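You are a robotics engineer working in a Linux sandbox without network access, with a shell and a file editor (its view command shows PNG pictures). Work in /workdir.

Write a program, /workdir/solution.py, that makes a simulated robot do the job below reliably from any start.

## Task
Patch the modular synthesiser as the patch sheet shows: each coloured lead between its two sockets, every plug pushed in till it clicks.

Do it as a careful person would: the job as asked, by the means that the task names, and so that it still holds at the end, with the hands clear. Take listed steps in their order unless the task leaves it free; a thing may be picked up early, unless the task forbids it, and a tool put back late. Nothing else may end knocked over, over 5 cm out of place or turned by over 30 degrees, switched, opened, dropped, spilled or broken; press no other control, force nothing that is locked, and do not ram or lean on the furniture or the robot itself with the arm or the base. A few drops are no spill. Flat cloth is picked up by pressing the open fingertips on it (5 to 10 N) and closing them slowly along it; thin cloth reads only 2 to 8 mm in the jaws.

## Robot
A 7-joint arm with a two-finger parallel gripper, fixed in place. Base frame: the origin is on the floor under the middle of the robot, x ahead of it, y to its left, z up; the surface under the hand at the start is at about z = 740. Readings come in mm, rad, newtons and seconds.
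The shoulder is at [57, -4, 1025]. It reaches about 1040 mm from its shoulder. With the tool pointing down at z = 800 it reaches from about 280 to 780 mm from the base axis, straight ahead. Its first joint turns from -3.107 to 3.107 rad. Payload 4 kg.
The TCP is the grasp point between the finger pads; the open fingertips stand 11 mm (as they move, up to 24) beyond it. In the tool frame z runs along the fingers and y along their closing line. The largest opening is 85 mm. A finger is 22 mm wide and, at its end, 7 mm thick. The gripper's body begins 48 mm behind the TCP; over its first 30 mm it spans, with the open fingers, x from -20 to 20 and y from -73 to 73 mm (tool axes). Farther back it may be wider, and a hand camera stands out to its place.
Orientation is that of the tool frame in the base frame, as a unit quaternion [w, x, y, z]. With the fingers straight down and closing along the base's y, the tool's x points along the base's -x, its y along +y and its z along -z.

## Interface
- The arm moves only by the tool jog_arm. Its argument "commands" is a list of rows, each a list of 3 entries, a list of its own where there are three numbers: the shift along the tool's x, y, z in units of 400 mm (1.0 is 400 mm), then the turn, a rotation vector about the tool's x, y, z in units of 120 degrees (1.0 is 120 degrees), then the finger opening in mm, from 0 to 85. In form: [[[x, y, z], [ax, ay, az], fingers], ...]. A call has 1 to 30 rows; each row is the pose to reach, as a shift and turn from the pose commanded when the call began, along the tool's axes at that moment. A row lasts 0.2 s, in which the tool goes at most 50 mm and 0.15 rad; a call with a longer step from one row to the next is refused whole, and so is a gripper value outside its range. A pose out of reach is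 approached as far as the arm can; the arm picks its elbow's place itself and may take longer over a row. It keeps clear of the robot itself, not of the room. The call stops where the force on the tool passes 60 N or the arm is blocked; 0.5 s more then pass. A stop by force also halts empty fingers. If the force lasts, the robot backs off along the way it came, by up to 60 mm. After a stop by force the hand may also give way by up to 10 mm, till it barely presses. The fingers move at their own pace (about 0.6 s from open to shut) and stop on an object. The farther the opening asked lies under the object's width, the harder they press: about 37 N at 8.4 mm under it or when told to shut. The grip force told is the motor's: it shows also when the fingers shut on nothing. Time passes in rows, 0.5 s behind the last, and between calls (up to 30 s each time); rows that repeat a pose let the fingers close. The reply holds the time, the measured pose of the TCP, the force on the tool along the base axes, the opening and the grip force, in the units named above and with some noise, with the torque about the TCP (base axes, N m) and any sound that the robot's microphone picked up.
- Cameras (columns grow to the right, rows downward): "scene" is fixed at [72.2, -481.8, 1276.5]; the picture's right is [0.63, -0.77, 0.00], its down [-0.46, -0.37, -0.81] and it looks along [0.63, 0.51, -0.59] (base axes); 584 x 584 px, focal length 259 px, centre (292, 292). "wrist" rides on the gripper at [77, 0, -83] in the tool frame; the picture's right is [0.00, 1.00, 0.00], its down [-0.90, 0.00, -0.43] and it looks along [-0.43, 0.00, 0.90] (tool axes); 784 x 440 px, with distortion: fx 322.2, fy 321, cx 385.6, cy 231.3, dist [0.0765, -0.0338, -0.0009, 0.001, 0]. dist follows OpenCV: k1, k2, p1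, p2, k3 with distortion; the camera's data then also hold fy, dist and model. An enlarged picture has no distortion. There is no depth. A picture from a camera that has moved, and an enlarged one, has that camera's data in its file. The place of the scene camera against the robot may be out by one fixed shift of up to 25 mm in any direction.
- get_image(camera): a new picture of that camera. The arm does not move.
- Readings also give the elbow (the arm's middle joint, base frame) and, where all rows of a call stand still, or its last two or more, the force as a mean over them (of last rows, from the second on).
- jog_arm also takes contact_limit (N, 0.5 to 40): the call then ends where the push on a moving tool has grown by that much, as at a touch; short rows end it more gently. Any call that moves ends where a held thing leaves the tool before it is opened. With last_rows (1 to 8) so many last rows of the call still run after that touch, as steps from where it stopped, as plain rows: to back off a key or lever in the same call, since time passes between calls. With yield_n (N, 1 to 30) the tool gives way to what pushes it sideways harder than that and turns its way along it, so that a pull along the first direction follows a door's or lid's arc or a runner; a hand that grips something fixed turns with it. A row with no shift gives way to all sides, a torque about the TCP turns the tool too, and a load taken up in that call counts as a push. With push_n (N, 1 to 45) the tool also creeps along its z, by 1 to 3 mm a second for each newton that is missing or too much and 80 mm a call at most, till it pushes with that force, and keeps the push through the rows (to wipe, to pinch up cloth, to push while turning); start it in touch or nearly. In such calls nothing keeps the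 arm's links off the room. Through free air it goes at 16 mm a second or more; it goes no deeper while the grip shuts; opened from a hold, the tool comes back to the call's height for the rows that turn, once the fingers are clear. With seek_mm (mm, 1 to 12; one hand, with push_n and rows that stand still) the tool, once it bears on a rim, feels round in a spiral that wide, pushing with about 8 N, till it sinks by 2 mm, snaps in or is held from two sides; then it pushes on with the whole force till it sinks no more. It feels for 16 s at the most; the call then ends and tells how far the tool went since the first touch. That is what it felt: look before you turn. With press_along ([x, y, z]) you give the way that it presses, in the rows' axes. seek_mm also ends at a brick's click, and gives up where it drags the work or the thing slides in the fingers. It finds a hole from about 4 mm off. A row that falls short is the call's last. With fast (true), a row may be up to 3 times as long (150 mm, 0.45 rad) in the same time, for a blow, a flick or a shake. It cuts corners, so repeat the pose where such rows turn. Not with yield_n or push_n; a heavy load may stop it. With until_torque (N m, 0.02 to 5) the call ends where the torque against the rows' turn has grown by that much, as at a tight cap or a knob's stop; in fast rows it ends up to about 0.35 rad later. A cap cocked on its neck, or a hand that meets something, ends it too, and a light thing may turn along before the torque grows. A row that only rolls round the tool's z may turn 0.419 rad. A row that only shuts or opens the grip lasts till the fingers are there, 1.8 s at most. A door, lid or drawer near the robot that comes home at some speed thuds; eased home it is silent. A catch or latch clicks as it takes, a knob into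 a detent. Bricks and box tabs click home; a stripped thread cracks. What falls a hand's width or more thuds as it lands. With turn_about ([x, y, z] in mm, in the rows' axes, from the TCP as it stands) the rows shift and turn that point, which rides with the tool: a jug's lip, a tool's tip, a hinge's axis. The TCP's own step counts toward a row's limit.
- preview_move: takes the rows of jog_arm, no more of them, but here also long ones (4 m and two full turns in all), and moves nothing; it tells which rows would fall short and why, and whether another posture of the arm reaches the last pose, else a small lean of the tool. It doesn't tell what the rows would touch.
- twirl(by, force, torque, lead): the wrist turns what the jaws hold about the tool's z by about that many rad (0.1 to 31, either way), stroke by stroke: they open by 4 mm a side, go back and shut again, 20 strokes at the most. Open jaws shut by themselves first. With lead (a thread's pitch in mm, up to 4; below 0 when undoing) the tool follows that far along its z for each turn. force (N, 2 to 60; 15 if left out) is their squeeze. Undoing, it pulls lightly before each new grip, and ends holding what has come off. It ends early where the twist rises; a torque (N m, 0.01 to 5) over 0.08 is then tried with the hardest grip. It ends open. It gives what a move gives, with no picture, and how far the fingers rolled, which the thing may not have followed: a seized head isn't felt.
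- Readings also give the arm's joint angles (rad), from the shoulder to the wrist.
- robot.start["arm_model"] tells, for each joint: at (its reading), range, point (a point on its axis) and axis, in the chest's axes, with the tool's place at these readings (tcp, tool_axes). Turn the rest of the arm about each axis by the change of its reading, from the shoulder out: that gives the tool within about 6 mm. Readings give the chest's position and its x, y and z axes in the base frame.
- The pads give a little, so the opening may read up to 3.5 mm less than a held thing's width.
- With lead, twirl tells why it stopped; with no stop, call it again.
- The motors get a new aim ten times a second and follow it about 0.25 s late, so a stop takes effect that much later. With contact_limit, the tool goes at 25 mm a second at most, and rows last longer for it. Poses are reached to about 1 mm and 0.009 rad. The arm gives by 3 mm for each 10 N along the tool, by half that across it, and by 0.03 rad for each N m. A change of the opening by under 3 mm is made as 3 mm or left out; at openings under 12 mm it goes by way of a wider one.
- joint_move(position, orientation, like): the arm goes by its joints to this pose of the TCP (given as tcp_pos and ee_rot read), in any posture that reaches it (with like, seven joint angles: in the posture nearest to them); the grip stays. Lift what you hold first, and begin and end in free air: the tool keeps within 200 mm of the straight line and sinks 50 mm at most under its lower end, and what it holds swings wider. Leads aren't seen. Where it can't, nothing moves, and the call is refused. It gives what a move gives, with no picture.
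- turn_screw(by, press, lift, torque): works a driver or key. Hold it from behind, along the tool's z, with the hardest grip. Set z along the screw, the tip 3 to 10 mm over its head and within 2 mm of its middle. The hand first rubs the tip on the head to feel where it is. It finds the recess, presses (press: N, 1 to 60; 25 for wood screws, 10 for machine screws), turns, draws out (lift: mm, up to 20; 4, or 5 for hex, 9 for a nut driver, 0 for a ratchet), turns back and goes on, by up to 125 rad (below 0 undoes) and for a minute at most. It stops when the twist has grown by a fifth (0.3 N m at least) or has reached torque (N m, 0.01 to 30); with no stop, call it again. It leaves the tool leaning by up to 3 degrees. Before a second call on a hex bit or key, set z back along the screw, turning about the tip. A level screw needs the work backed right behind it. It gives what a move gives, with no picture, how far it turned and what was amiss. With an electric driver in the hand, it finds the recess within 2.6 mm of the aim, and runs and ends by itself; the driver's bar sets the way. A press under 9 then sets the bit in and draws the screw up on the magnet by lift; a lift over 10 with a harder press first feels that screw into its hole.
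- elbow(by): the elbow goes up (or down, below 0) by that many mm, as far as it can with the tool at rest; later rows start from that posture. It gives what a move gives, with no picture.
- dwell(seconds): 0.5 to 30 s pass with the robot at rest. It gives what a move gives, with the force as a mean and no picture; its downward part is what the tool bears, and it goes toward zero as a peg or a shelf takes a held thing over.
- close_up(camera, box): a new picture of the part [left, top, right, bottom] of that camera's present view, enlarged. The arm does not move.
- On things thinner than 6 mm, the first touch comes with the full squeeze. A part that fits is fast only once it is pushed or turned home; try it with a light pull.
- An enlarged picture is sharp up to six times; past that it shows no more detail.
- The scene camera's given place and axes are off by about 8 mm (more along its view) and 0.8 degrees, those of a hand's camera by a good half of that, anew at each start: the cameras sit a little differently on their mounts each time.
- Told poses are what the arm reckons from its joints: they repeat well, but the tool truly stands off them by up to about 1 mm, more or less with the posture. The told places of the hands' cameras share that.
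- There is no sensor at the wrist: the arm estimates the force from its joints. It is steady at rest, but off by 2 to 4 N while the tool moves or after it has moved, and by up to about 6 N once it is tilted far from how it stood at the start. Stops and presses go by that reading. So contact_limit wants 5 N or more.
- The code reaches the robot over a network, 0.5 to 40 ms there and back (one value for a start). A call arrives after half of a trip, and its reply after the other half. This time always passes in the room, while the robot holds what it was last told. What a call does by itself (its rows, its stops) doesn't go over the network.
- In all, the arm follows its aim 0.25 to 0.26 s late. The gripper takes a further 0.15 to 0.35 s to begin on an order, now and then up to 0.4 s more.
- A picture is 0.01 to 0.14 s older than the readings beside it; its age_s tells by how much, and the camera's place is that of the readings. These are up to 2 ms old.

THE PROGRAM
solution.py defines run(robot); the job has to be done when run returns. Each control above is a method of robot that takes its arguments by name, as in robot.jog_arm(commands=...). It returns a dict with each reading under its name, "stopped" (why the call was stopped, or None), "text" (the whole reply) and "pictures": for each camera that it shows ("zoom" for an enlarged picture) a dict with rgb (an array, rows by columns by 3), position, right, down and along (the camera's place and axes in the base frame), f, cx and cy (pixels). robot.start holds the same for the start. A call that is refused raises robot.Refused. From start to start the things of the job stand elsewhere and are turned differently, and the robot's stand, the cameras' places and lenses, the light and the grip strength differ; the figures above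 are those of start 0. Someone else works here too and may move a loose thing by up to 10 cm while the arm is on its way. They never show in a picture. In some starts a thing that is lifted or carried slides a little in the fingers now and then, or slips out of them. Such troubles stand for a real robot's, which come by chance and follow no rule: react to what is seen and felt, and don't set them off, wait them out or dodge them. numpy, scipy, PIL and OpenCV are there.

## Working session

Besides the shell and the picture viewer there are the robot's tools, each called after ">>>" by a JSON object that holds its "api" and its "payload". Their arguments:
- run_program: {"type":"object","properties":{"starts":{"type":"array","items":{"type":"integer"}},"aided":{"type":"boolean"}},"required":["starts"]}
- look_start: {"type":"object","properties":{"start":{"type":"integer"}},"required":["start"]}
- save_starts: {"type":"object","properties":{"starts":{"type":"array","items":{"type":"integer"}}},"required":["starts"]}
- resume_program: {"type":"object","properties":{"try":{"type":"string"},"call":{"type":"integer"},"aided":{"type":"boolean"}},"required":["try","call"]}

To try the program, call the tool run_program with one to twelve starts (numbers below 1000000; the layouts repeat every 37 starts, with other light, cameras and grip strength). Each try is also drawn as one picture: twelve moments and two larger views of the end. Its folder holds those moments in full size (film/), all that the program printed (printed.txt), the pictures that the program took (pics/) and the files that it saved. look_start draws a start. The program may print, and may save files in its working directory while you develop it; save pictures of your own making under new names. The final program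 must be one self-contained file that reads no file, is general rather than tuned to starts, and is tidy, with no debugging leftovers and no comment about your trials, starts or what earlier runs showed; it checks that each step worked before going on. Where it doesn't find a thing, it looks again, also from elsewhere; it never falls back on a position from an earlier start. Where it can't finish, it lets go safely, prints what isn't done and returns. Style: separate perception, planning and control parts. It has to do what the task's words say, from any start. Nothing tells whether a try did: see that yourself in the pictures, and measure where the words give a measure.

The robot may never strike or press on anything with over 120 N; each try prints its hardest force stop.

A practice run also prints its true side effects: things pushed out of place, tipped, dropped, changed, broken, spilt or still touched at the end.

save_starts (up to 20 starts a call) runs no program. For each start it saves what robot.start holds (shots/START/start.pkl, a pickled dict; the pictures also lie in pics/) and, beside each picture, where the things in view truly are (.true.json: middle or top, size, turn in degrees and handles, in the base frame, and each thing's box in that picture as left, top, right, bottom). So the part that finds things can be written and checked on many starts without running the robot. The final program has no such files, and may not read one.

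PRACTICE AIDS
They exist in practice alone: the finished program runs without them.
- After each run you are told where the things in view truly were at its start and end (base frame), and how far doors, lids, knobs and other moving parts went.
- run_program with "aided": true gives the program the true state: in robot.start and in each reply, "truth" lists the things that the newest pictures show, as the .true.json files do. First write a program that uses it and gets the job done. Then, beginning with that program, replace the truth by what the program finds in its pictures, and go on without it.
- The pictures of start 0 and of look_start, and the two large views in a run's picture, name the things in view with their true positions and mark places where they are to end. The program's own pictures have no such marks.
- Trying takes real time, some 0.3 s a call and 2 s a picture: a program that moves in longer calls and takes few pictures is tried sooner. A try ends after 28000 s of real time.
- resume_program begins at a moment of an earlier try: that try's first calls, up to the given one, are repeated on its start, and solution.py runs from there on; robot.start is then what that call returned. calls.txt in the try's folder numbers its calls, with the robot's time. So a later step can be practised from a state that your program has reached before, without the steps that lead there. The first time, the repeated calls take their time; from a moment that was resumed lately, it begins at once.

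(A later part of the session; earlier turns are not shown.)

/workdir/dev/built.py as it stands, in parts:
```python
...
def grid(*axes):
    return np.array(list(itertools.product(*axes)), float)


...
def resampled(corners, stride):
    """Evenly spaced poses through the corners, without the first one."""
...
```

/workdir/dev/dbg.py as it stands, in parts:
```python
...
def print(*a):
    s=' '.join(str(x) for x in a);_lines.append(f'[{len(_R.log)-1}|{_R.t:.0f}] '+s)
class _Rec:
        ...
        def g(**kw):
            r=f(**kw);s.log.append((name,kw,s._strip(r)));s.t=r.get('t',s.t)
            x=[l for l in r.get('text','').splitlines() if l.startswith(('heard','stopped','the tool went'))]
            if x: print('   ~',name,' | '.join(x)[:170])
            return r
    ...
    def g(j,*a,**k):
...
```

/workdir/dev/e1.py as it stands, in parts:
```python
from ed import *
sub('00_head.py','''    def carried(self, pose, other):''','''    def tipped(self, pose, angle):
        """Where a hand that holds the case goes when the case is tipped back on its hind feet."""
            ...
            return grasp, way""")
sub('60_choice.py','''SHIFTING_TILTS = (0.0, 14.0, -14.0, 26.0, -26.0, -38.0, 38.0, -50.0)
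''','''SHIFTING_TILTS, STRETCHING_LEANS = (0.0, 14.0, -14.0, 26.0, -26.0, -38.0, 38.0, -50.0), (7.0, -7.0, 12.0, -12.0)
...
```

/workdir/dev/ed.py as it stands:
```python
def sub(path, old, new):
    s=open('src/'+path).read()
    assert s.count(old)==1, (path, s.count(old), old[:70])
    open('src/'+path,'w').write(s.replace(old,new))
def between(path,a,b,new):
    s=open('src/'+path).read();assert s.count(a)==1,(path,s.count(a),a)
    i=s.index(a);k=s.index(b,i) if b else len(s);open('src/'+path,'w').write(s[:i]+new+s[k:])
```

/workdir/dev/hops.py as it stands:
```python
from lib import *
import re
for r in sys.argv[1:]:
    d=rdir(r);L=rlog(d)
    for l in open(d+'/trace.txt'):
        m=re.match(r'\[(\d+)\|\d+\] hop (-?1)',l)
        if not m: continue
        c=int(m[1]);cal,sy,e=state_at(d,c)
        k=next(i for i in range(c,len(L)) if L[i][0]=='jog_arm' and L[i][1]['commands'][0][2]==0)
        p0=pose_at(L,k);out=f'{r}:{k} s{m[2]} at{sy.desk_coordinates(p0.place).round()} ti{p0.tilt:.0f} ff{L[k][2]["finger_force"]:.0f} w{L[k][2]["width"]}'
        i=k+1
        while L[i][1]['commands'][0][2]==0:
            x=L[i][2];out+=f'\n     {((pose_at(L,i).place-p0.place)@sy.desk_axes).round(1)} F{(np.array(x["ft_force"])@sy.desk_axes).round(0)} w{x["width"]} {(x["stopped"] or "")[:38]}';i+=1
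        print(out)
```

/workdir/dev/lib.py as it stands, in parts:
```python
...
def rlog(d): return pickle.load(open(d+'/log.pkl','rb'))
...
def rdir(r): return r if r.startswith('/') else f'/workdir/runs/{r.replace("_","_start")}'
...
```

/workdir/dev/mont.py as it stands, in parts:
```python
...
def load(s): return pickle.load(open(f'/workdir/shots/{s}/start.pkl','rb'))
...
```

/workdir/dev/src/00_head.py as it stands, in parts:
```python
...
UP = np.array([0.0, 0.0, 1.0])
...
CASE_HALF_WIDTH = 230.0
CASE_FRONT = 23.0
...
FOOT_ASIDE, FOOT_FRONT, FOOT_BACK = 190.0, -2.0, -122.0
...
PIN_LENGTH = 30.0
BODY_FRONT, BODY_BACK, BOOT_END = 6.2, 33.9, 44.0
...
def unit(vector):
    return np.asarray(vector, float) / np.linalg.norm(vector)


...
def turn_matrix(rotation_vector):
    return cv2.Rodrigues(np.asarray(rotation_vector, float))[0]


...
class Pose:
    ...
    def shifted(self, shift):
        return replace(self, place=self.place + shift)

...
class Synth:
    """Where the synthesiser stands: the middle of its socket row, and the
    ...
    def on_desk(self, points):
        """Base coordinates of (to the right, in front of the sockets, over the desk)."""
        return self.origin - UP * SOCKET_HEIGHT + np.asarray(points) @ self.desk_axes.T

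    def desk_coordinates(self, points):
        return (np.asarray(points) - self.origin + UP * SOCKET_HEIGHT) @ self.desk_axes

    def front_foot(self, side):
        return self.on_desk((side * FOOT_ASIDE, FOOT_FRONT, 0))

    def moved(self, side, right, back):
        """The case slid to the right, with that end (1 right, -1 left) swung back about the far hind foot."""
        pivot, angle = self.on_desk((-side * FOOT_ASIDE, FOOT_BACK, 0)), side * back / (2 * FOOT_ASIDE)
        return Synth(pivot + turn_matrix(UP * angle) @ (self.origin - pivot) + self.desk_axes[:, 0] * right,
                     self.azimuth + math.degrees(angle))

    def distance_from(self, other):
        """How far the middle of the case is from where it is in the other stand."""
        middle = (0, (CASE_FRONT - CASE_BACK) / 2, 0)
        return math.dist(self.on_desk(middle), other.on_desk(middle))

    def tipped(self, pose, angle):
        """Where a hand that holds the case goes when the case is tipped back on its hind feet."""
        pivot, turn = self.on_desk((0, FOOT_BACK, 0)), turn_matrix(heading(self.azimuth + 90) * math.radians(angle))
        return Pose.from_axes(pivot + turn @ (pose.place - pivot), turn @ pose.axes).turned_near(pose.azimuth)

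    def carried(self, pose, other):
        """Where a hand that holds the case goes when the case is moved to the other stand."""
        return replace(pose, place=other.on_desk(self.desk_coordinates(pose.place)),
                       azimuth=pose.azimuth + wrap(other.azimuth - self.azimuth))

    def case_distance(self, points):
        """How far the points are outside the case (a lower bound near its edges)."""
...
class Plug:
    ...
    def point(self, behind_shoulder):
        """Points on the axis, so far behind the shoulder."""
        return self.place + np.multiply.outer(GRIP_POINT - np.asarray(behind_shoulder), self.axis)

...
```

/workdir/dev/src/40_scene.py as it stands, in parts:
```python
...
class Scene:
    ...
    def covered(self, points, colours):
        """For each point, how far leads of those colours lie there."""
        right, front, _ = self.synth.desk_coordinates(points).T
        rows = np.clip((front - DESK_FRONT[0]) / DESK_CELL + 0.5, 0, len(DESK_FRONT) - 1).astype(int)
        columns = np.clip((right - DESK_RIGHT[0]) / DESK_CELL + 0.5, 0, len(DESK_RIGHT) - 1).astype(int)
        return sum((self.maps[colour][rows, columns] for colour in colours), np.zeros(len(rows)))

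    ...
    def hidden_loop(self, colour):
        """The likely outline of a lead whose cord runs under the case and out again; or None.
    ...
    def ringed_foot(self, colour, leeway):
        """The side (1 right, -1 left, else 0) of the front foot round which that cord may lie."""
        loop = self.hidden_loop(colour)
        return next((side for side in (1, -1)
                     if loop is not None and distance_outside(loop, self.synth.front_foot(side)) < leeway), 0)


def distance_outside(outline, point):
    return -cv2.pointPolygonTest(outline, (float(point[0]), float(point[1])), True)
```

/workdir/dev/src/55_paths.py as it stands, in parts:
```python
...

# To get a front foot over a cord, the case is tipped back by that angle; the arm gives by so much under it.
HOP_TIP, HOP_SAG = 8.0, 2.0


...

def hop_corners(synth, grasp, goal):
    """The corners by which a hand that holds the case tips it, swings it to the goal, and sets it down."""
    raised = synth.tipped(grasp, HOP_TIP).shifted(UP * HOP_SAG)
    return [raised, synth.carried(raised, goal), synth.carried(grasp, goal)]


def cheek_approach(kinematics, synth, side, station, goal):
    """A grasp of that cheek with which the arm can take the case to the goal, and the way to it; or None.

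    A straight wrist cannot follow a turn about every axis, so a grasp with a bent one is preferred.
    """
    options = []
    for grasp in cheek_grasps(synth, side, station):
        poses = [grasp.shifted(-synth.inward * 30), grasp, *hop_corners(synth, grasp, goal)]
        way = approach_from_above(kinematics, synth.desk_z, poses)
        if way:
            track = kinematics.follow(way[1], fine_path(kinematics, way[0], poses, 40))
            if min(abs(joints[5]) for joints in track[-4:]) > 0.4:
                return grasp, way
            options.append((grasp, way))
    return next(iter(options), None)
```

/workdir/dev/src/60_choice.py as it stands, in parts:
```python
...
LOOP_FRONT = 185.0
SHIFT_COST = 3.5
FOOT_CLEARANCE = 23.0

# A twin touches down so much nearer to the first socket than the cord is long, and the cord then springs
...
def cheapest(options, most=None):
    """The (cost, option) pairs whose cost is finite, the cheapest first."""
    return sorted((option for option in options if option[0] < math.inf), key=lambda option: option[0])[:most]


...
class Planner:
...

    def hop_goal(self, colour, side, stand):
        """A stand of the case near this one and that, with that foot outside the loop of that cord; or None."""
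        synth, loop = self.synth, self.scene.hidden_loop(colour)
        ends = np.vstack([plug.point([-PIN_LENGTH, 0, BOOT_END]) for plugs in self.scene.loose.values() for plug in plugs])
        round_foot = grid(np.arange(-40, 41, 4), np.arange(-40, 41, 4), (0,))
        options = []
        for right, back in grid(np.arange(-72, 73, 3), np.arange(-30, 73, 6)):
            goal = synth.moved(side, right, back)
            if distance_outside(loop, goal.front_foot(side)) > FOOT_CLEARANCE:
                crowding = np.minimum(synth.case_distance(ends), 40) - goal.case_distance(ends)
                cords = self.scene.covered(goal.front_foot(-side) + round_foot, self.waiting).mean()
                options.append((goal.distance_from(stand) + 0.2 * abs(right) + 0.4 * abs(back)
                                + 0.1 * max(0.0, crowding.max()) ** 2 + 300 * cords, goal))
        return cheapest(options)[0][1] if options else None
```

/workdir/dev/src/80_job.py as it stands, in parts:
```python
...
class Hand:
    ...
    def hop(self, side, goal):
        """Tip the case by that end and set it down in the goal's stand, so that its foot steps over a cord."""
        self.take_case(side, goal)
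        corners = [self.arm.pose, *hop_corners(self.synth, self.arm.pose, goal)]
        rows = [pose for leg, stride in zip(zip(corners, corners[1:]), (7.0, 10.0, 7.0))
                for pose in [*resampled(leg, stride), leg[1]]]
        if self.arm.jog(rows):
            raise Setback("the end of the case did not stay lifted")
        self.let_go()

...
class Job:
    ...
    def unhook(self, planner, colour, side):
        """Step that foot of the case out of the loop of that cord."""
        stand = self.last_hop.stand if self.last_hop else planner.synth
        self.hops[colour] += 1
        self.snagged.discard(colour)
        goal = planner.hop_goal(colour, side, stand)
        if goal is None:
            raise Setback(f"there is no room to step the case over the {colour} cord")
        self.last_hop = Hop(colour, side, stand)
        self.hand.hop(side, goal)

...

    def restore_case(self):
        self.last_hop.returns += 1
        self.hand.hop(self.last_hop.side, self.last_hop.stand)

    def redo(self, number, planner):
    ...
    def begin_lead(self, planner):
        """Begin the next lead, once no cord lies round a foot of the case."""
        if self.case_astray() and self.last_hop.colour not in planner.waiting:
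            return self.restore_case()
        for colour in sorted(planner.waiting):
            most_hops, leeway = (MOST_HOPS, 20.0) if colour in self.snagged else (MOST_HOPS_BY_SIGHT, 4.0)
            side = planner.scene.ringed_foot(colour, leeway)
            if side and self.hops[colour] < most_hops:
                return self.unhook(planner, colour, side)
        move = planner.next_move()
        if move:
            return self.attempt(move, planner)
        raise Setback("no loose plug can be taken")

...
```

View /workdir/dev/o.png

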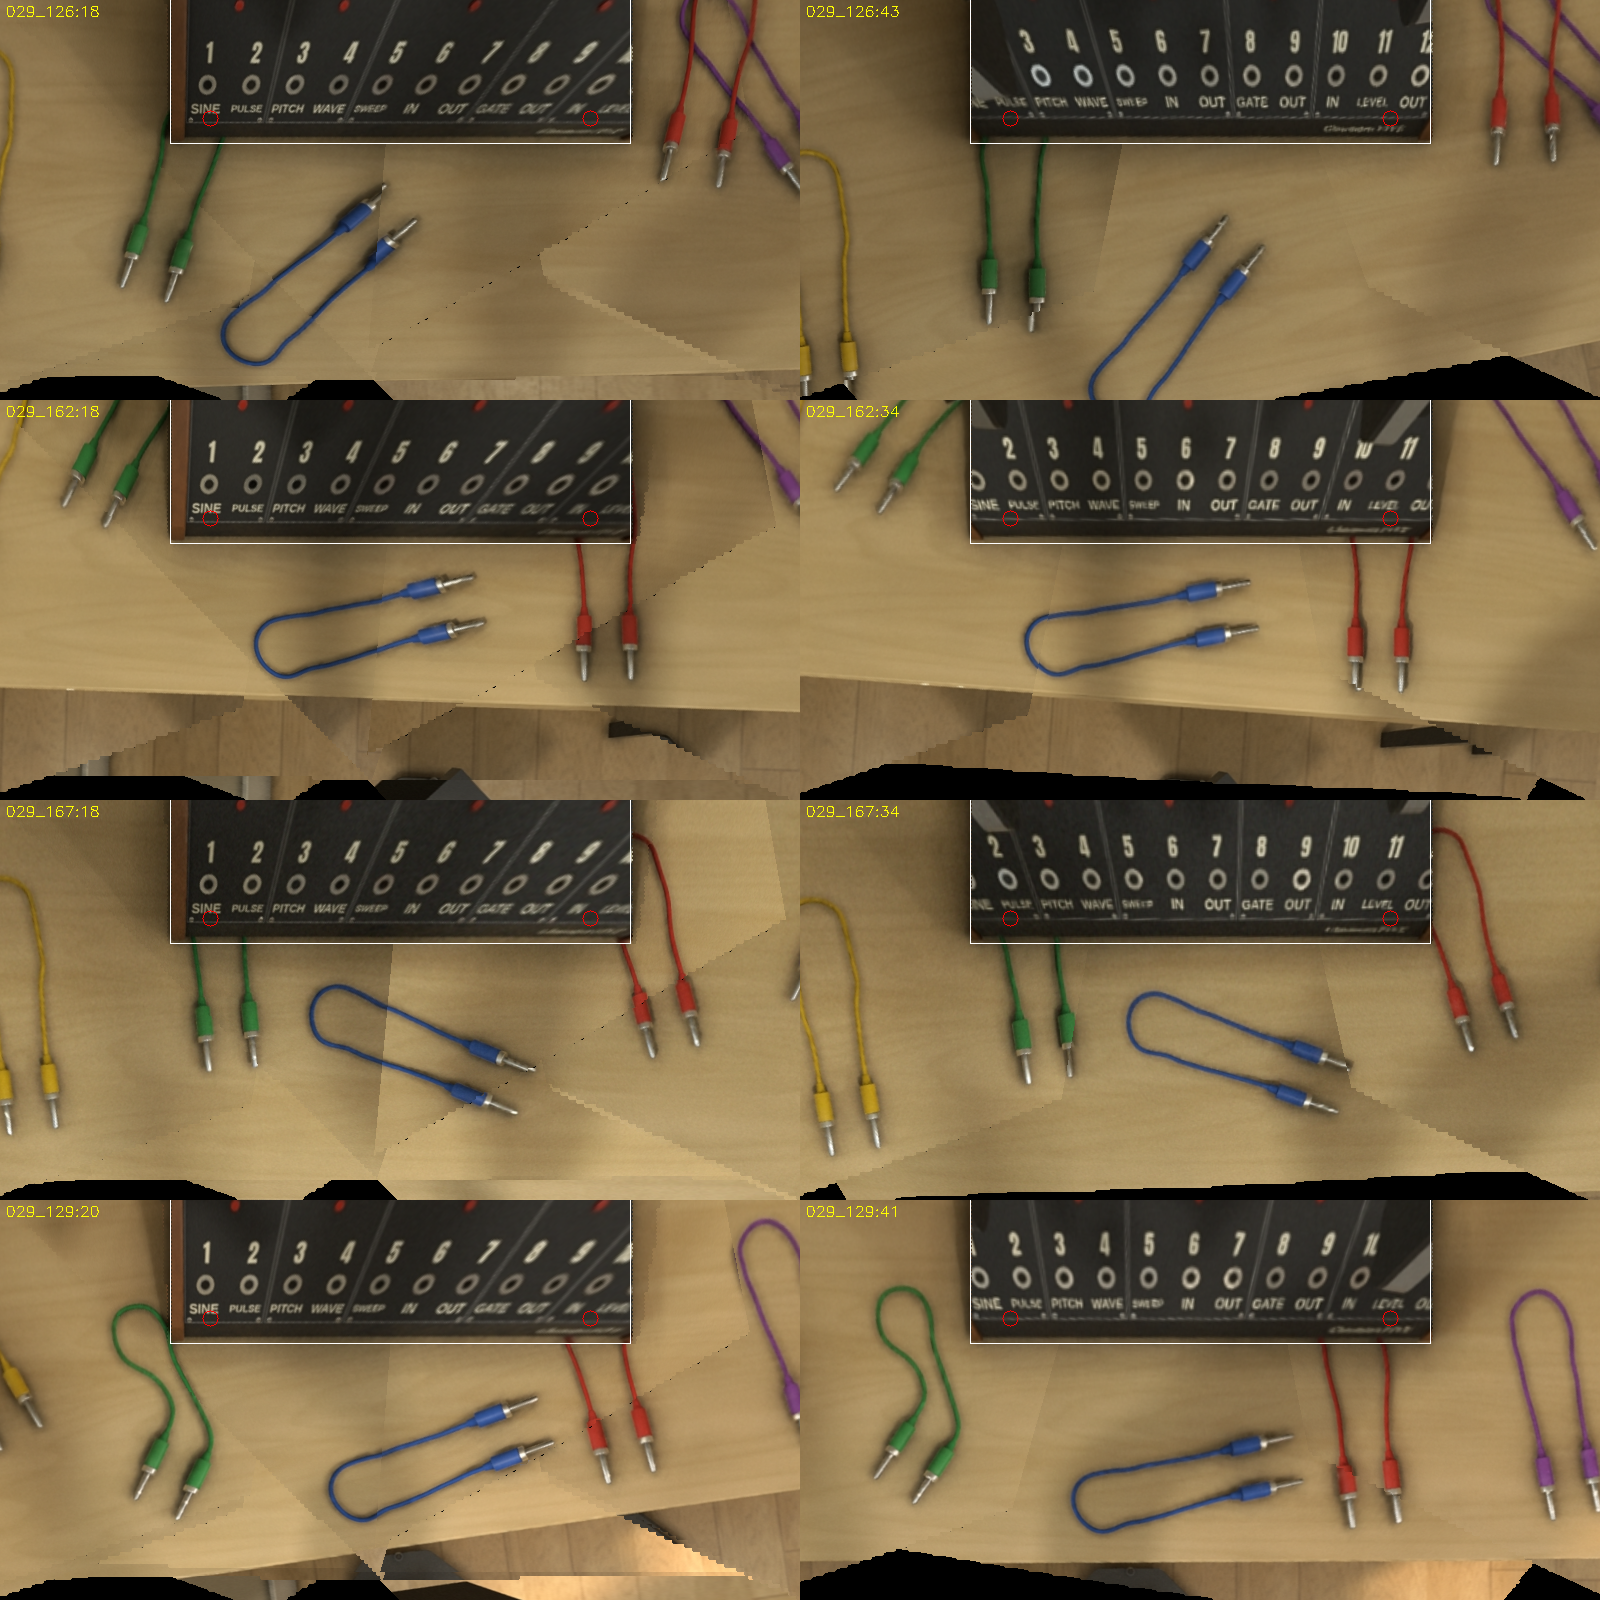

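```bash
cd /workdir/dev; grep -n -i -A22 'def hop(' src_v5/80_job.py | head -60; grep -n 'HOP' src_v5/*.py | head; python hops.py $(ls ../runs | grep -E '^(019|022|023)_' | sed 's/start//') 2>&1 | head -90
```

```text
430:    def hop(self, side):
431-        """Tip the case by that end and set the end down farther back, so that its front foot steps over a cord."""
432-        arm, back = self.arm, self.synth.swung(side, HOP_LENGTH)
433-        self.take_case(side, back)
434-        start = arm.pose
435-        raised, *onward = hop_corners(self.synth, start, back)
436-        arm.nudge_to(raised, 5.0)
437-        if not arm.holds_something:
438-            raise Setback("the case has slipped out of the fingers")
439-        lifted = arm.pose.place[2] > start.place[2] + 7
440-        stopped = arm.jog(resampled([raised, *(onward if lifted else [start])], 7.0), aim=raised)
441-        if stopped or not lifted:
442-            raise Setback("the end of the case did not stay lifted")
443-        self.let_go()
444-
445-    def slide_case(self, side, stand):
446-        """Slide that end of the case back to where it stood."""
447-        self.take_case(side, stand)
448-        self.arm.nudge_to(self.synth.carried(self.arm.pose, stand), 6.0)
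449-        self.let_go()
450-
451-    def get_clear(self):
452-        try:
src_v5/55_paths.py:22:HOP_TIP, HOP_LENGTH = 7.0, 55.0
src_v5/55_paths.py:23:HOP_SAG = 4.0
src_v5/55_paths.py:231:    raised = synth.tipped(grasp, HOP_TIP).shifted(UP * HOP_SAG)
src_v5/80_job.py:432:        arm, back = self.arm, self.synth.swung(side, HOP_LENGTH)
src_v5/80_job.py:465:MOST_TIGHTENINGS, MOST_HOPS, MOST_RETURNS, MOST_SECOND_TRIES = 2, 4, 2, 4
src_v5/80_job.py:585:            if self.hops[colour] < (MOST_HOPS if snagged else 1):
019_77:93 s-1 at[-223.  -59.  151.] ti16 ff36 w14.1
     [ -3.7 -41.8   0.2] F[-4. 11.  2.] w14.1 
019_77:145 s-1 at[-223.  -60.  151.] ti16 ff36 w14.1
     [ -2.3 -13.6  -0.2] F[ 0. 14.  3.] w14.1 
019_77:167 s-1 at[-223.  -59.  151.] ti16 ff36 w14.1
     [ -2.  -13.1  -0.1] F[-1. 16.  8.] w14.1 
019_89:57 s-1 at[-223.  -62.  149.] ti9 ff44 w14.1
     [ -2.7 -41.8   0.7] F[-4.  3. -9.] w14.1 
019_89:75 s-1 at[-223.  -62.  149.] ti9 ff44 w14.1
     [ -1.7 -13.3   0.4] F[ 2. 12. 10.] w14.1 
019_89:93 s-1 at[-223.  -63.  149.] ti9 ff44 w14.1
     [ -1.6 -11.8   0.2] F[ 3. 15.  8.] w14.1 
019_92:49 s1 at[225. -67. 148.] ti0 ff24 w14.1
     [ -4.9 -42.2  30.9] F[-1.  1. -1.] w0.0 stopped in row 7: the held thing left 
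019_92:67 s1 at[225. -66. 147.] ti-0 ff25 w14.1
     [ -2.9 -22.5   4. ] F[-2.  1. -2.] w0.0 stopped in row 11: the held thing left
019_92:85 s1 at[225. -66. 147.] ti-0 ff25 w14.1
     [  1.8 -18.9   0. ] F[  5.   3. -10.] w14.1 
022_13:53 s-1 at[-223.   25.   64.] ti42 ff31 w14.0
     [ 2.3  1.1 17.2] F[  2.  -2. -19.] w14.0 
     [-17.  -60.2  20.3] F[  1.   1. -19.] w14.0 
     [-19.7 -59.6   2. ] F[ -4.   2. -15.] w14.0 
     [-3.3 -3.9  3.2] F[ -7.  -2. -15.] w14.0 
022_19:49 s-1 at[-223.   27.   59.] ti55 ff32 w14.1
     [ 1.9  0.8 15.1] F[  2.   3. -23.] w14.1 
     [-17.4 -59.7  18. ] F[  3.   4. -22.] w14.1 
     [-19.8 -59.4   1.9] F[  2.   6. -17.] w14.1 
     [-11.  -35.    2.7] F[ 0.  3. -2.] w0.0 stopped in row 6: the held thing left 
022_27:52 s-1 at[-222.   26.   63.] ti42 ff31 w14.0
     [1.5 3.  5.8] F[  4.  -2. -23.] w14.0 
     [1.9 5.3 4.1] F[5. 9. 0.] w14.0 
022_27:74 s-1 at[-222.   24.   68.] ti30 ff31 w14.0
     [ 2.6  0.7 16.1] F[  3.  -2. -20.] w14.0 
     [-13.3 -45.   14.7] F[ -1.  -2. -20.] w14.0 stopped in row 7: the force on the too
     [-15.1 -45.    2.3] F[ -3.   4. -14.] w14.0 
     [-2.5 -3.7  2.4] F[ -5.  -3. -16.] w14.0 
022_27:193 s-1 at[-222.   23.   68.] ti30 ff31 w14.0
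     [2.  3.4 5.3] F[  5.  -3. -22.] w14.0 
     [1.4 4.1 0.1] F[4. 8. 2.] w14.0 
022_27:211 s-1 at[-222.   24.   68.] ti30 ff31 w14.0
     [1.8 2.8 5.4] F[  3.  -3. -23.] w14.0 
     [1.3 3.5 0.3] F[3. 9. 4.] w14.0 
022_51:49 s1 at[224.  24.  67.] ti30 ff33 w14.0
     [-1.5 -1.  11.4] F[  1.   2. -22.] w14.0 
     [  7.2 -29.7  17.5] F[ -1.  -0. -21.] w14.0 stopped in row 5: the force on the too
     [  9.1 -29.1   5.2] F[ 0.  7. -7.] w14.0 
     [ 1.2 -5.9  5. ] F[  3.  -4. -12.] w14.0 
022_51:189 s1 at[224.  25.  67.] ti30 ff32 w14.0
     [-2.5  0.1 17.5] F[ -2.   1. -19.] w14.0 
     [-2.5  0.8 17.5] F[ -1.   2. -20.] w14.0 stopped in row 2: the force on the too
     [0.3 0.  1.8] F[  1.   4. -15.] w14.0 
     [0.1 0.1 1.7] F[  0.   4. -16.] w14.0 
022_51:238 s1 at[223.  24.  67.] ti30 ff32 w14.0
     [-1.5  2.1  8. ] F[ -4.   0. -22.] w14.0 
     [  9.2 -29.4   9.8] F[ -1.   2. -22.] w14.0 stopped in row 5: the force on the too
     [ 11.  -30.   -2.3] F[ 2.  7. -7.] w14.0 
     [ 2.8 -5.3 -2.6] F[  3.  -3. -12.] w14.0 
022_51:546 s1 at[223.  23.  67.] ti30 ff33 w14.0
     [-1.6  2.4  7. ] F[ -2.   0. -24.] w14.0 
     [ 13.  -42.4  15.4] F[ -0.   2. -22.] w14.0 stopped in row 7: the force on the too
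     [ 15.2 -43.    1.2] F[  3.   3. -18.] w14.0 
     [ 2.4 -1.7  1.4] F[  5.   1. -21.] w14.0 
022_77:59 s-1 at[-223.   28.   58.] ti55 ff36 w14.1
     [ 1.9  2.  14. ] F[  1.   2. -20.] w14.1 
     [-12.6 -37.6  11.5] F[ -1.  -2. -17.] w14.1 stopped in row 6: the force on the too
     [-13.3 -35.6   2.5] F[-1. 10. -2.] w14.1 
     [ 1.2 -4.7 -1.6] F[-1.  1. -0.] w0.0 stopped in row 8: the held thing left 
022_77:199 s-1 at[-223.   28.   58.] ti55 ff36 w14.1
     [2.7 3.7 8.8] F[  1.   1. -23.] w14.1 
     [-17.4 -59.   14.7] F[ -3.   4. -19.] w14.1 
     [-19.1 -59.6   1.6] F[ -3.   5. -11.] w14.1 
     [-2.2 -2.3  2.2] F[ -8.  -0. -14.] w14.1 
022_77:277 s-1 at[-223.   28.   58.] ti55 ff36 w14.1
     [ 2.1  1.6 12.3] F[  2.   0. -22.] w14.1 
     [-17.5 -59.   15.2] F[ -3.   3. -19.] w14.1 
     [-19.3 -59.8   2. ] F[ -4.   7. -12.] w14.1 
     [-2.5 -3.3  2.2] F[ -7.  -2. -14.] w14.1 
022_77:497 s-1 at[-223.   -4.  103.] ti55 ff36 w14.1
     [1.2 1.5 4.7] F[ -0.   1. -22.] w14.1 
     [0.1 0.1 0.3] F[ 0.  8. -5.] w14.1 
022_89:53 s-1 at[-223.   28.   58.] ti55 ff44 w14.1
     [ 2.3  2.5 12. ] F[  2.  -0. -21.] w14.1 
     [-17.1 -59.2  16. ] F[ -2.  -1. -20.] w14.1 
     [-19.2 -59.6   1.1] F[ -2.   3. -14.] w14.1 
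     [ -4.  -18.6   3.7] F[-0. -0. -2.] w0.0 stopped in row 9: the held thing left 
022_92:49 s1 at[225.  24.  68.] ti30 ff25 w14.1
     [-2.8  1.8 16.7] F[  1.   1. -21.] w14.1 
     [ 16.4 -59.9  19.6] F[  0.   3. -18.] w14.1 
     [ 18.7 -60.3   3.4] F[  2.   4. -14.] w14.1 
     [ 2.9 -3.   3.7] F[  4.  -0. -16.] w14.1 
```

```bash
cd /workdir; python - <<'E'
import json,glob,math,numpy as np
for s in (0,3,13,14,15,18,19,27):
    T={}
    for f in glob.glob(f'shots/{s}/pics/*.true.json'):
        j=json.load(open(f))
        for t in (j if isinstance(j,list) else j.get('things',j)):
            T[t['name']]=t
    if s==0: print([(k,v.get('size')) for k,v in T.items()])
    sy=[v for k,v in T.items() if 'synth' in k][0]
    a=math.radians(sy.get('turn',0)); c=np.array(sy.get('middle',sy.get('top')))
    R=np.array([[math.cos(a),math.sin(a)],[-math.sin(a),math.cos(a)]])
    print(s,[(k,(R@(np.array(v.get('middle',v.get('top')))-c)[:2]).round().tolist(),round(v.get('turn',0)-sy.get('turn',0))) for k,v in T.items() if not any(x in k for x in('plug','lead','cord','synth'))])
E
```

```text
[('red synthesiser lead', None), ('red synthesiser plug', [15.0, 15.0, 74.0]), ('yellow synthesiser lead', None), ('yellow synthesiser plug', [15.0, 15.0, 74.0]), ('blue synthesiser lead', None), ('blue synthesiser plug', [15.0, 15.0, 74.0]), ('green synthesiser lead', None), ('green synthesiser plug', [15.0, 15.0, 74.0]), ('purple synthesiser lead', None), ('purple synthesiser plug', [15.0, 15.0, 74.0]), ('modular synthesiser', [460.0, 167.0, 128.0])]
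0 []
3 []
13 []
14 []
15 []
18 []
19 []
27 []
```

```bash
cd /workdir; cat dev/src/30_sheet.py | head -40; rm -f dev/o.png; python - <<'E'
import cv2,glob,numpy as np
ims=[cv2.resize(cv2.imread(glob.glob(f'shots/{s}/pics/*scene.png')[0])[120:440,100:500],None,fx=1.6,fy=1.6) for s in (14,19,15,27)]
cv2.imwrite('dev/o.png',np.vstack([np.hstack(ims[:2]),np.hstack(ims[2:])]))
E
```

```text
# =============================================================================
# Perception: the patch sheet
# =============================================================================

def ink_dots(view):
    """Round spots of ink on a light ground: their pixels and radii."""
    dark = blur(view.rgb.min(axis=2).astype(np.float32), 0.7)
    paper = cv2.morphologyEx(dark, cv2.MORPH_CLOSE, disc(14))
    depth = cv2.distanceTransform((dark < 0.62 * paper).astype(np.uint8), cv2.DIST_L2, 5)
    dots = peaks(blur(depth, 1.0), 5, 2.0, 400)
    return dots.astype(float), depth[dots[:, 1], dots[:, 0]]


def even_rows(dots, radii):
    """Rows of one dot for each socket, alike in size and evenly spaced."""
    for first, second in itertools.permutations(range(len(dots)), 2):
        pitch = np.linalg.norm(dots[second] - dots[first])
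        if not 3 < pitch / radii[first] < 7:
            continue
        row = [first, second]
        while len(row) < SOCKET_COUNT and 0.6 < radii[row[-1]] / radii[row[-2]] < 1.6:
            recent = row[-3:]
            step = (dots[recent[-1]] - dots[recent[0]]) / (len(recent) - 1)
            misses = np.linalg.norm(dots - dots[row[-1]] - step, axis=1)
            if misses.min() > 0.2 * pitch:
                break
            row.append(int(misses.argmin()))
        if len(row) == SOCKET_COUNT:
            yield dots[row]


def ink_colour(chroma):
    """The lead whose colour this is, measured from the paper; None for black."""
    if np.linalg.norm(chroma) < 0.4:
        return None
    return max(LEAD_CHROMA, key=lambda name: unit(np.subtract(LEAD_CHROMA[name], GREY_CHROMA)) @ chroma)
```

View /workdir/dev/o.png

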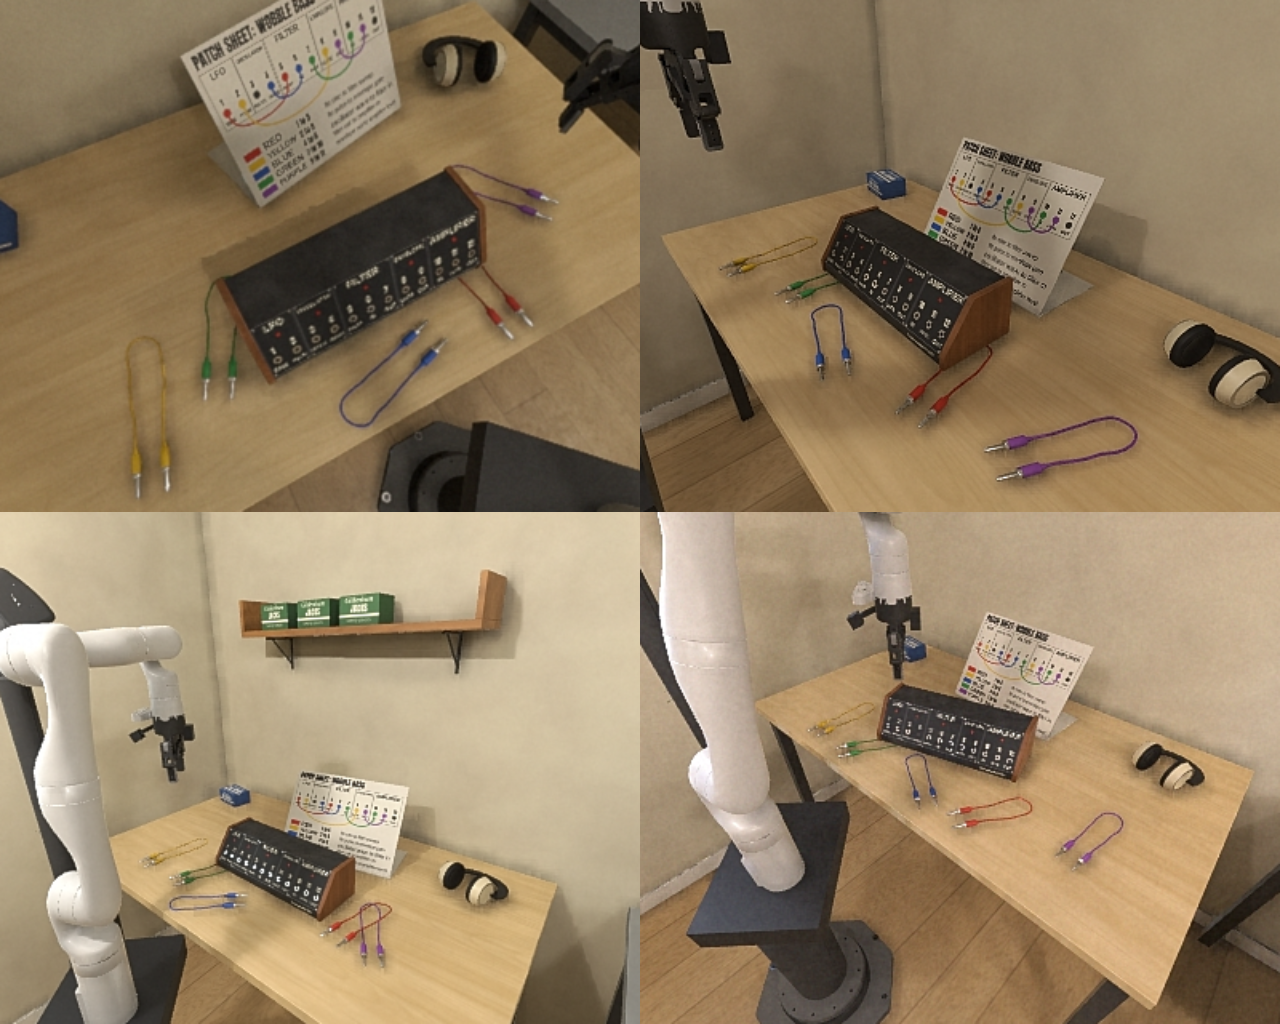

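```bash
cd /workdir/dev; cat ed.py; cat t1.py; cat rp.py; python - <<'E'
from lib import *
for r in ('029_126','029_129','029_151','029_161','029_175','029_162','029_167'):
    L=rlog(rdir(r));o=[]
    for i,(n,kw,x) in enumerate(L):
        for t in x.get('truth',[]) or []:
            if t['name'].startswith('modular'): o.append((t.get('middle'),t.get('turn')))
    print(r,o[0],o[-1])
E
```

```text
def sub(path, old, new):
    s=open('src/'+path).read()
    assert s.count(old)==1, (path, s.count(old), old[:70])
    open('src/'+path,'w').write(s.replace(old,new))
def between(path,a,b,new):
    s=open('src/'+path).read();assert s.count(a)==1,(path,s.count(a),a)
    i=s.index(a);k=s.index(b,i) if b else len(s);open('src/'+path,'w').write(s[:i]+new+s[k:])
from rp import *
import re
for r in ['028_151','028_161','028_162','028_126','028_129','028_167','028_175']:
    d=rdir(r);S=pickle.load(open(d+'/scenes.pkl','rb'));P,sc,sy,K,L=replay(d,S[0][0])
    col,side=next((c,sc.ringed_foot(c,4)) for c in PATCH if sc.ringed_foot(c,4))
    t=time.time();g=P.hop_goal(col,side,sy)
    print(r,col,side,'foot moves',(sy.desk_coordinates(g.front_foot(side))-sy.desk_coordinates(sy.front_foot(side))).round(),'middle',round(g.distance_from(sy)),round(time.time()-t,1),end=' ')
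    P2=Planner(replace(sc,synth=g),PATCH,K,History());print([n for n in range(1,12) if not P2.inserting_tilts('red',n)],end='')
    a=cheek_approach(K,sy,side,-15,g);b=cheek_approach(K,g,side,-15,sy)
    f=lambda a,s:a and (round(a[0].tilt),round(K.follow(a[1][1],fine_path(K,a[1][0],[a[0].shifted(-s.inward*30),a[0]],40))[-1][5],2))
    print('  ',f(a,sy),f(b,g))
from lib import *
import offplan
PATCH=offplan.PATCH
def replay(r,call):
    d=rdir(r);L=rlog(d);S=pickle.load(open(d+'/scenes.pkl','rb'));_,s,fails=[x for x in S if x[0]<=call][-1]
    sy=Synth(*s['synth'])
    sc=Scene(sy,s['edge'],s['seated'],{c:[Plug(c,*p) for p in ps] for c,ps in s['loose'].items()},{c:cv2.imdecode(m,0).astype(np.float32)/255 for c,m in s['maps'].items()})
    H=History();H.failures=[Plug(*f) for f in fails];K=Kinematics(L[0][2])
    return Planner(sc,PATCH,K,H),sc,sy,K,L
def explain(move,sy,K):
    grasp=move.grasp(sy.desk_z);grip=move.plug.in_tool(grasp);entry=overhead(K,grasp,sy.desk_z)
    ps=K.postures(entry);print(offplan.fmt(sy,replace(move,posture=np.ones(7))),'postures',len(ps))
    for j in ps:
        st=move.stages(sy,K,grasp,grip);j0=j
        path=fine_path(K,entry,[*close_looks(K,grasp,sy),grasp,*itertools.chain(*st.values())],40)
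        if move.socket: path+=resampled([path[-1],path[-1].shifted(sy.inward*STANDOFF)],40)
        for i,p in enumerate(path):
            n=K.step(j,p);ok=clears_things(p,PLUG_WIDTH,sy,1.0)
            if n is None or not ok: print('   ',j0,'|',i,len(path),'clear',ok,sy.desk_coordinates(p.place).round(),round(p.azimuth-sy.azimuth),round(p.tilt),round(p.lean),j);break
            j=n
        else: print('   ',j0,'ok')
029_126 (None, None) (None, None)
029_129 (None, None) (None, None)
029_151 (None, None) (None, None)
029_161 (None, None) (None, None)
029_175 (None, None) (None, None)
029_162 (None, None) (None, None)
029_167 (None, None) (None, None)
```

```bash
cd /workdir/dev; cp -r src src_v7; python - <<'E'
from ed import *
between('00_head.py','    def moved(self','    def distance_from','''    def foot(self, side, front):
        return self.on_desk((side * FOOT_ASIDE, front, 0))

    def moved(self, side, drawn, back):
        """The case after a hand has swung that end (1 right, -1 left) back and drawn it outward.

        Its weight is then on the far hind foot, about which it swings and which trails after the hand.
        """
        pivot, angle = self.foot(-side, FOOT_BACK), side * back / (2 * FOOT_ASIDE)
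        trail = turn_matrix(UP * angle / 2) @ unit(self.on_desk((side * CASE_HALF_WIDTH, CASE_FRONT, 0)) - pivot)
        return Synth(pivot + turn_matrix(UP * angle) @ (self.origin - pivot) + trail * drawn,
                     self.azimuth + math.degrees(angle))

''')
sub('00_head.py','''    def front_foot(self, side):
        return self.on_desk((side * FOOT_ASIDE, FOOT_FRONT, 0))

''','')
sub('00_head.py','''    def foot(self, side, front):
''','''    def foot(self, side, front=FOOT_FRONT):
''')
sub('40_scene.py','self.synth.front_foot(side)','self.synth.foot(side)')
sub('55_paths.py','''# To get a front foot over a cord, the case is tipped back by that angle; the arm gives by so much under it.
HOP_TIP, HOP_SAG = 8.0, 2.0
''','''# To get a front foot over a cord, the case is tipped back by that angle.  The arm gives by so much under
# its weight, and by so much before it slides.
HOP_TIP, HOP_SAG, HOP_LAG = 9.0, 4.0, 10.0
''')
between('55_paths.py','def hop_corners','def cheek_approach','''def hop_corners(synth, side, grasp, goal):
    """The corners by which a hand that holds the case tips it, takes it to the goal, and sets it down."""
    raised, end = synth.tipped(grasp, HOP_TIP).shifted(UP * HOP_SAG), synth.carried(grasp, goal)
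    slide = goal.foot(-side, FOOT_BACK) - synth.foot(-side, FOOT_BACK)
    lag = slide * HOP_LAG / max(np.linalg.norm(slide), HOP_LAG)
    return [raised, synth.carried(raised, goal).shifted(lag), end.shifted(lag / 2), end]


''')
sub('55_paths.py','*hop_corners(synth, grasp, goal)]','*hop_corners(synth, side, grasp, goal)]')
sub('80_job.py','''hop_corners(self.synth, self.arm.pose, goal)]
        rows = [pose for leg, stride in zip(zip(corners, corners[1:]), (7.0, 10.0, 7.0))
                for pose in [*resampled(leg, stride), leg[1]]]
''','''hop_corners(self.synth, side, self.arm.pose, goal)]
        rows = [pose for leg in zip(corners, corners[1:]) for pose in [*resampled(leg, 8.0), leg[1]]]
''')
between('60_choice.py','    def hop_goal','','''    def hop_goals(self, side):
        """The stands to which a hop by that end may take the case, with their costs."""
        synth = self.synth
        ends = [plug.point([-PIN_LENGTH, 0, BOOT_END]) for plugs in self.scene.loose.values() for plug in plugs]
        ends = np.vstack([synth.on_desk((0, LOOP_FRONT, 0)), *ends])
        round_foot = grid(np.arange(-40, 41, 4), np.arange(-40, 41, 4), (0,))
        for drawn, back in grid(np.arange(-48, 49, 3), np.arange(-72, 73, 4)):
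            goal = synth.moved(side, drawn, back)
            crowding = np.minimum(synth.case_distance(ends), 40) - goal.case_distance(ends)
            cords = self.scene.covered(goal.foot(-side) + round_foot, self.waiting).mean()
            yield 0.6 * abs(drawn) + 0.1 * abs(back) + 0.1 * max(0.0, crowding.max()) ** 2 + 300 * cords, goal

    def freeing_goal(self, colour, side, stand):
        """A stand of the case near that one, with that foot outside the loop of that cord; or None."""
        loop = self.scene.hidden_loop(colour)
        options = [(cost + goal.distance_from(stand), goal) for cost, goal in self.hop_goals(side)
                   if distance_outside(loop, goal.foot(side)) > FOOT_CLEARANCE
                   and stand.desk_coordinates(goal.foot(side, FOOT_BACK))[1] > FOOT_BACK - ROOM_BEHIND]
        return cheapest(options)[0][1] if options else None

    def returning_goal(self, side, stand):
        """The stand of the case that is nearest to that one, for a hop by that end."""
        return cheapest((cost + 5 * goal.distance_from(stand), goal) for cost, goal in self.hop_goals(side))[0][1]
''')
sub('60_choice.py','FOOT_CLEARANCE = 23.0\n','''
# How far outside a loop of cord a foot of the case is set, and how far back the case may go.
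FOOT_CLEARANCE, ROOM_BEHIND = 25.0, 75.0
''')
sub('80_job.py','planner.hop_goal(colour','planner.freeing_goal(colour')
sub('80_job.py','''    def restore_case(self):
        self.last_hop.returns += 1
        self.hand.hop(self.last_hop.side, self.last_hop.stand)
''','''    def restore_case(self, planner):
        hop = self.last_hop
        hop.returns += 1
        self.hand.hop(hop.side, planner.returning_goal(hop.side, hop.stand))
''')
sub('80_job.py','self.restore_case()','self.restore_case(planner)')
E
sed -i 's/front_foot/foot/g; s/hop_goal/freeing_goal/' dbg.py t1.py t2.py; grep -n front_foot src/*; cat lib.py | head -20
python - <<'E'
s=open('/workdir/dev/t1.py').read()
s=s.replace("'middle',","'far',(sy.desk_coordinates(g.foot(-side,FOOT_BACK))-sy.desk_coordinates(sy.foot(-side,FOOT_BACK))).round(),'middle',")
open('/workdir/dev/t1.py','w').write(s)
E
./mk.sh 4; python t1.py
```

```text
import glob,pickle,json,time,sys
_src=''.join(open(f).read() for f in sorted(glob.glob('/workdir/dev/src/*.py')))
open('/workdir/dev/built.py','w').write(_src)
sys.path.insert(0,'/workdir/dev')
from built import *
from mont import mont,load
np.set_printoptions(suppress=True,precision=2,linewidth=170)
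def things(s):
    T={}
    for c in ('scene','wrist'):
        for t in json.load(open(f'/workdir/shots/{s}/pics/000_{c}.true.json'))['things']: T[(t['name'],tuple(t['centre']))]=t
    return list(T.values())
def true_plug(t):
    a=direction(t['yaw']-90,t['tilt']-90);return Plug(t['name'].split()[0],np.array(t['centre'])-14*a,a)
def true_synth(T):
    for t in T:
        if t['name'].startswith('mod'): return Synth(np.array(t['centre'])-61.6*heading(t['yaw']+90)-7*UP,t['yaw']+90)
def pic(f):
    j=json.load(open(f[:-4]+'.json'));j['rgb']=cv2.imread(f)[:,:,::-1].copy();return j
def rlog(d): return pickle.load(open(d+'/log.pkl','rb'))
2654 ../solution.py
028_151 green -1 foot moves [-14. -61.   0.] far [0. 0. 0.] middle 31 0.3 []   (-55, np.float64(0.99)) (18, np.float64(0.68))
028_161 green -1 foot moves [-14. -57.   0.] far [0. 0. 0.] middle 29 0.3 []   (-42, np.float64(-0.84)) (-55, np.float64(-1.0))
028_162 red 1 foot moves [ 62. -62.   0.] far [47. 11.  0.] middle 60 0.3 []   (18, np.float64(0.32)) (5, np.float64(-0.88))
028_126 green -1 foot moves [-16. -74.   0.] far [0. 0. 0.] middle 38 0.2 []   (55, np.float64(-0.95)) (18, np.float64(0.7))
028_129 red 1 foot moves [ 30. -70.   0.] far [15.  4.  0.] middle 40 0.2 []   (18, np.float64(0.23)) (5, np.float64(0.73))
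028_167 green -1 foot moves [-46. -21.   0.] far [-37.  11.   0.] middle 42 0.2 []   (18, np.float64(0.53)) (18, np.float64(0.67))
028_175 green -1 foot moves [-15. -48.   0.] far [-3.  1.  0.] middle 25 0.3 []   (18, np.float64(0.4)) (5, np.float64(-0.9))
```

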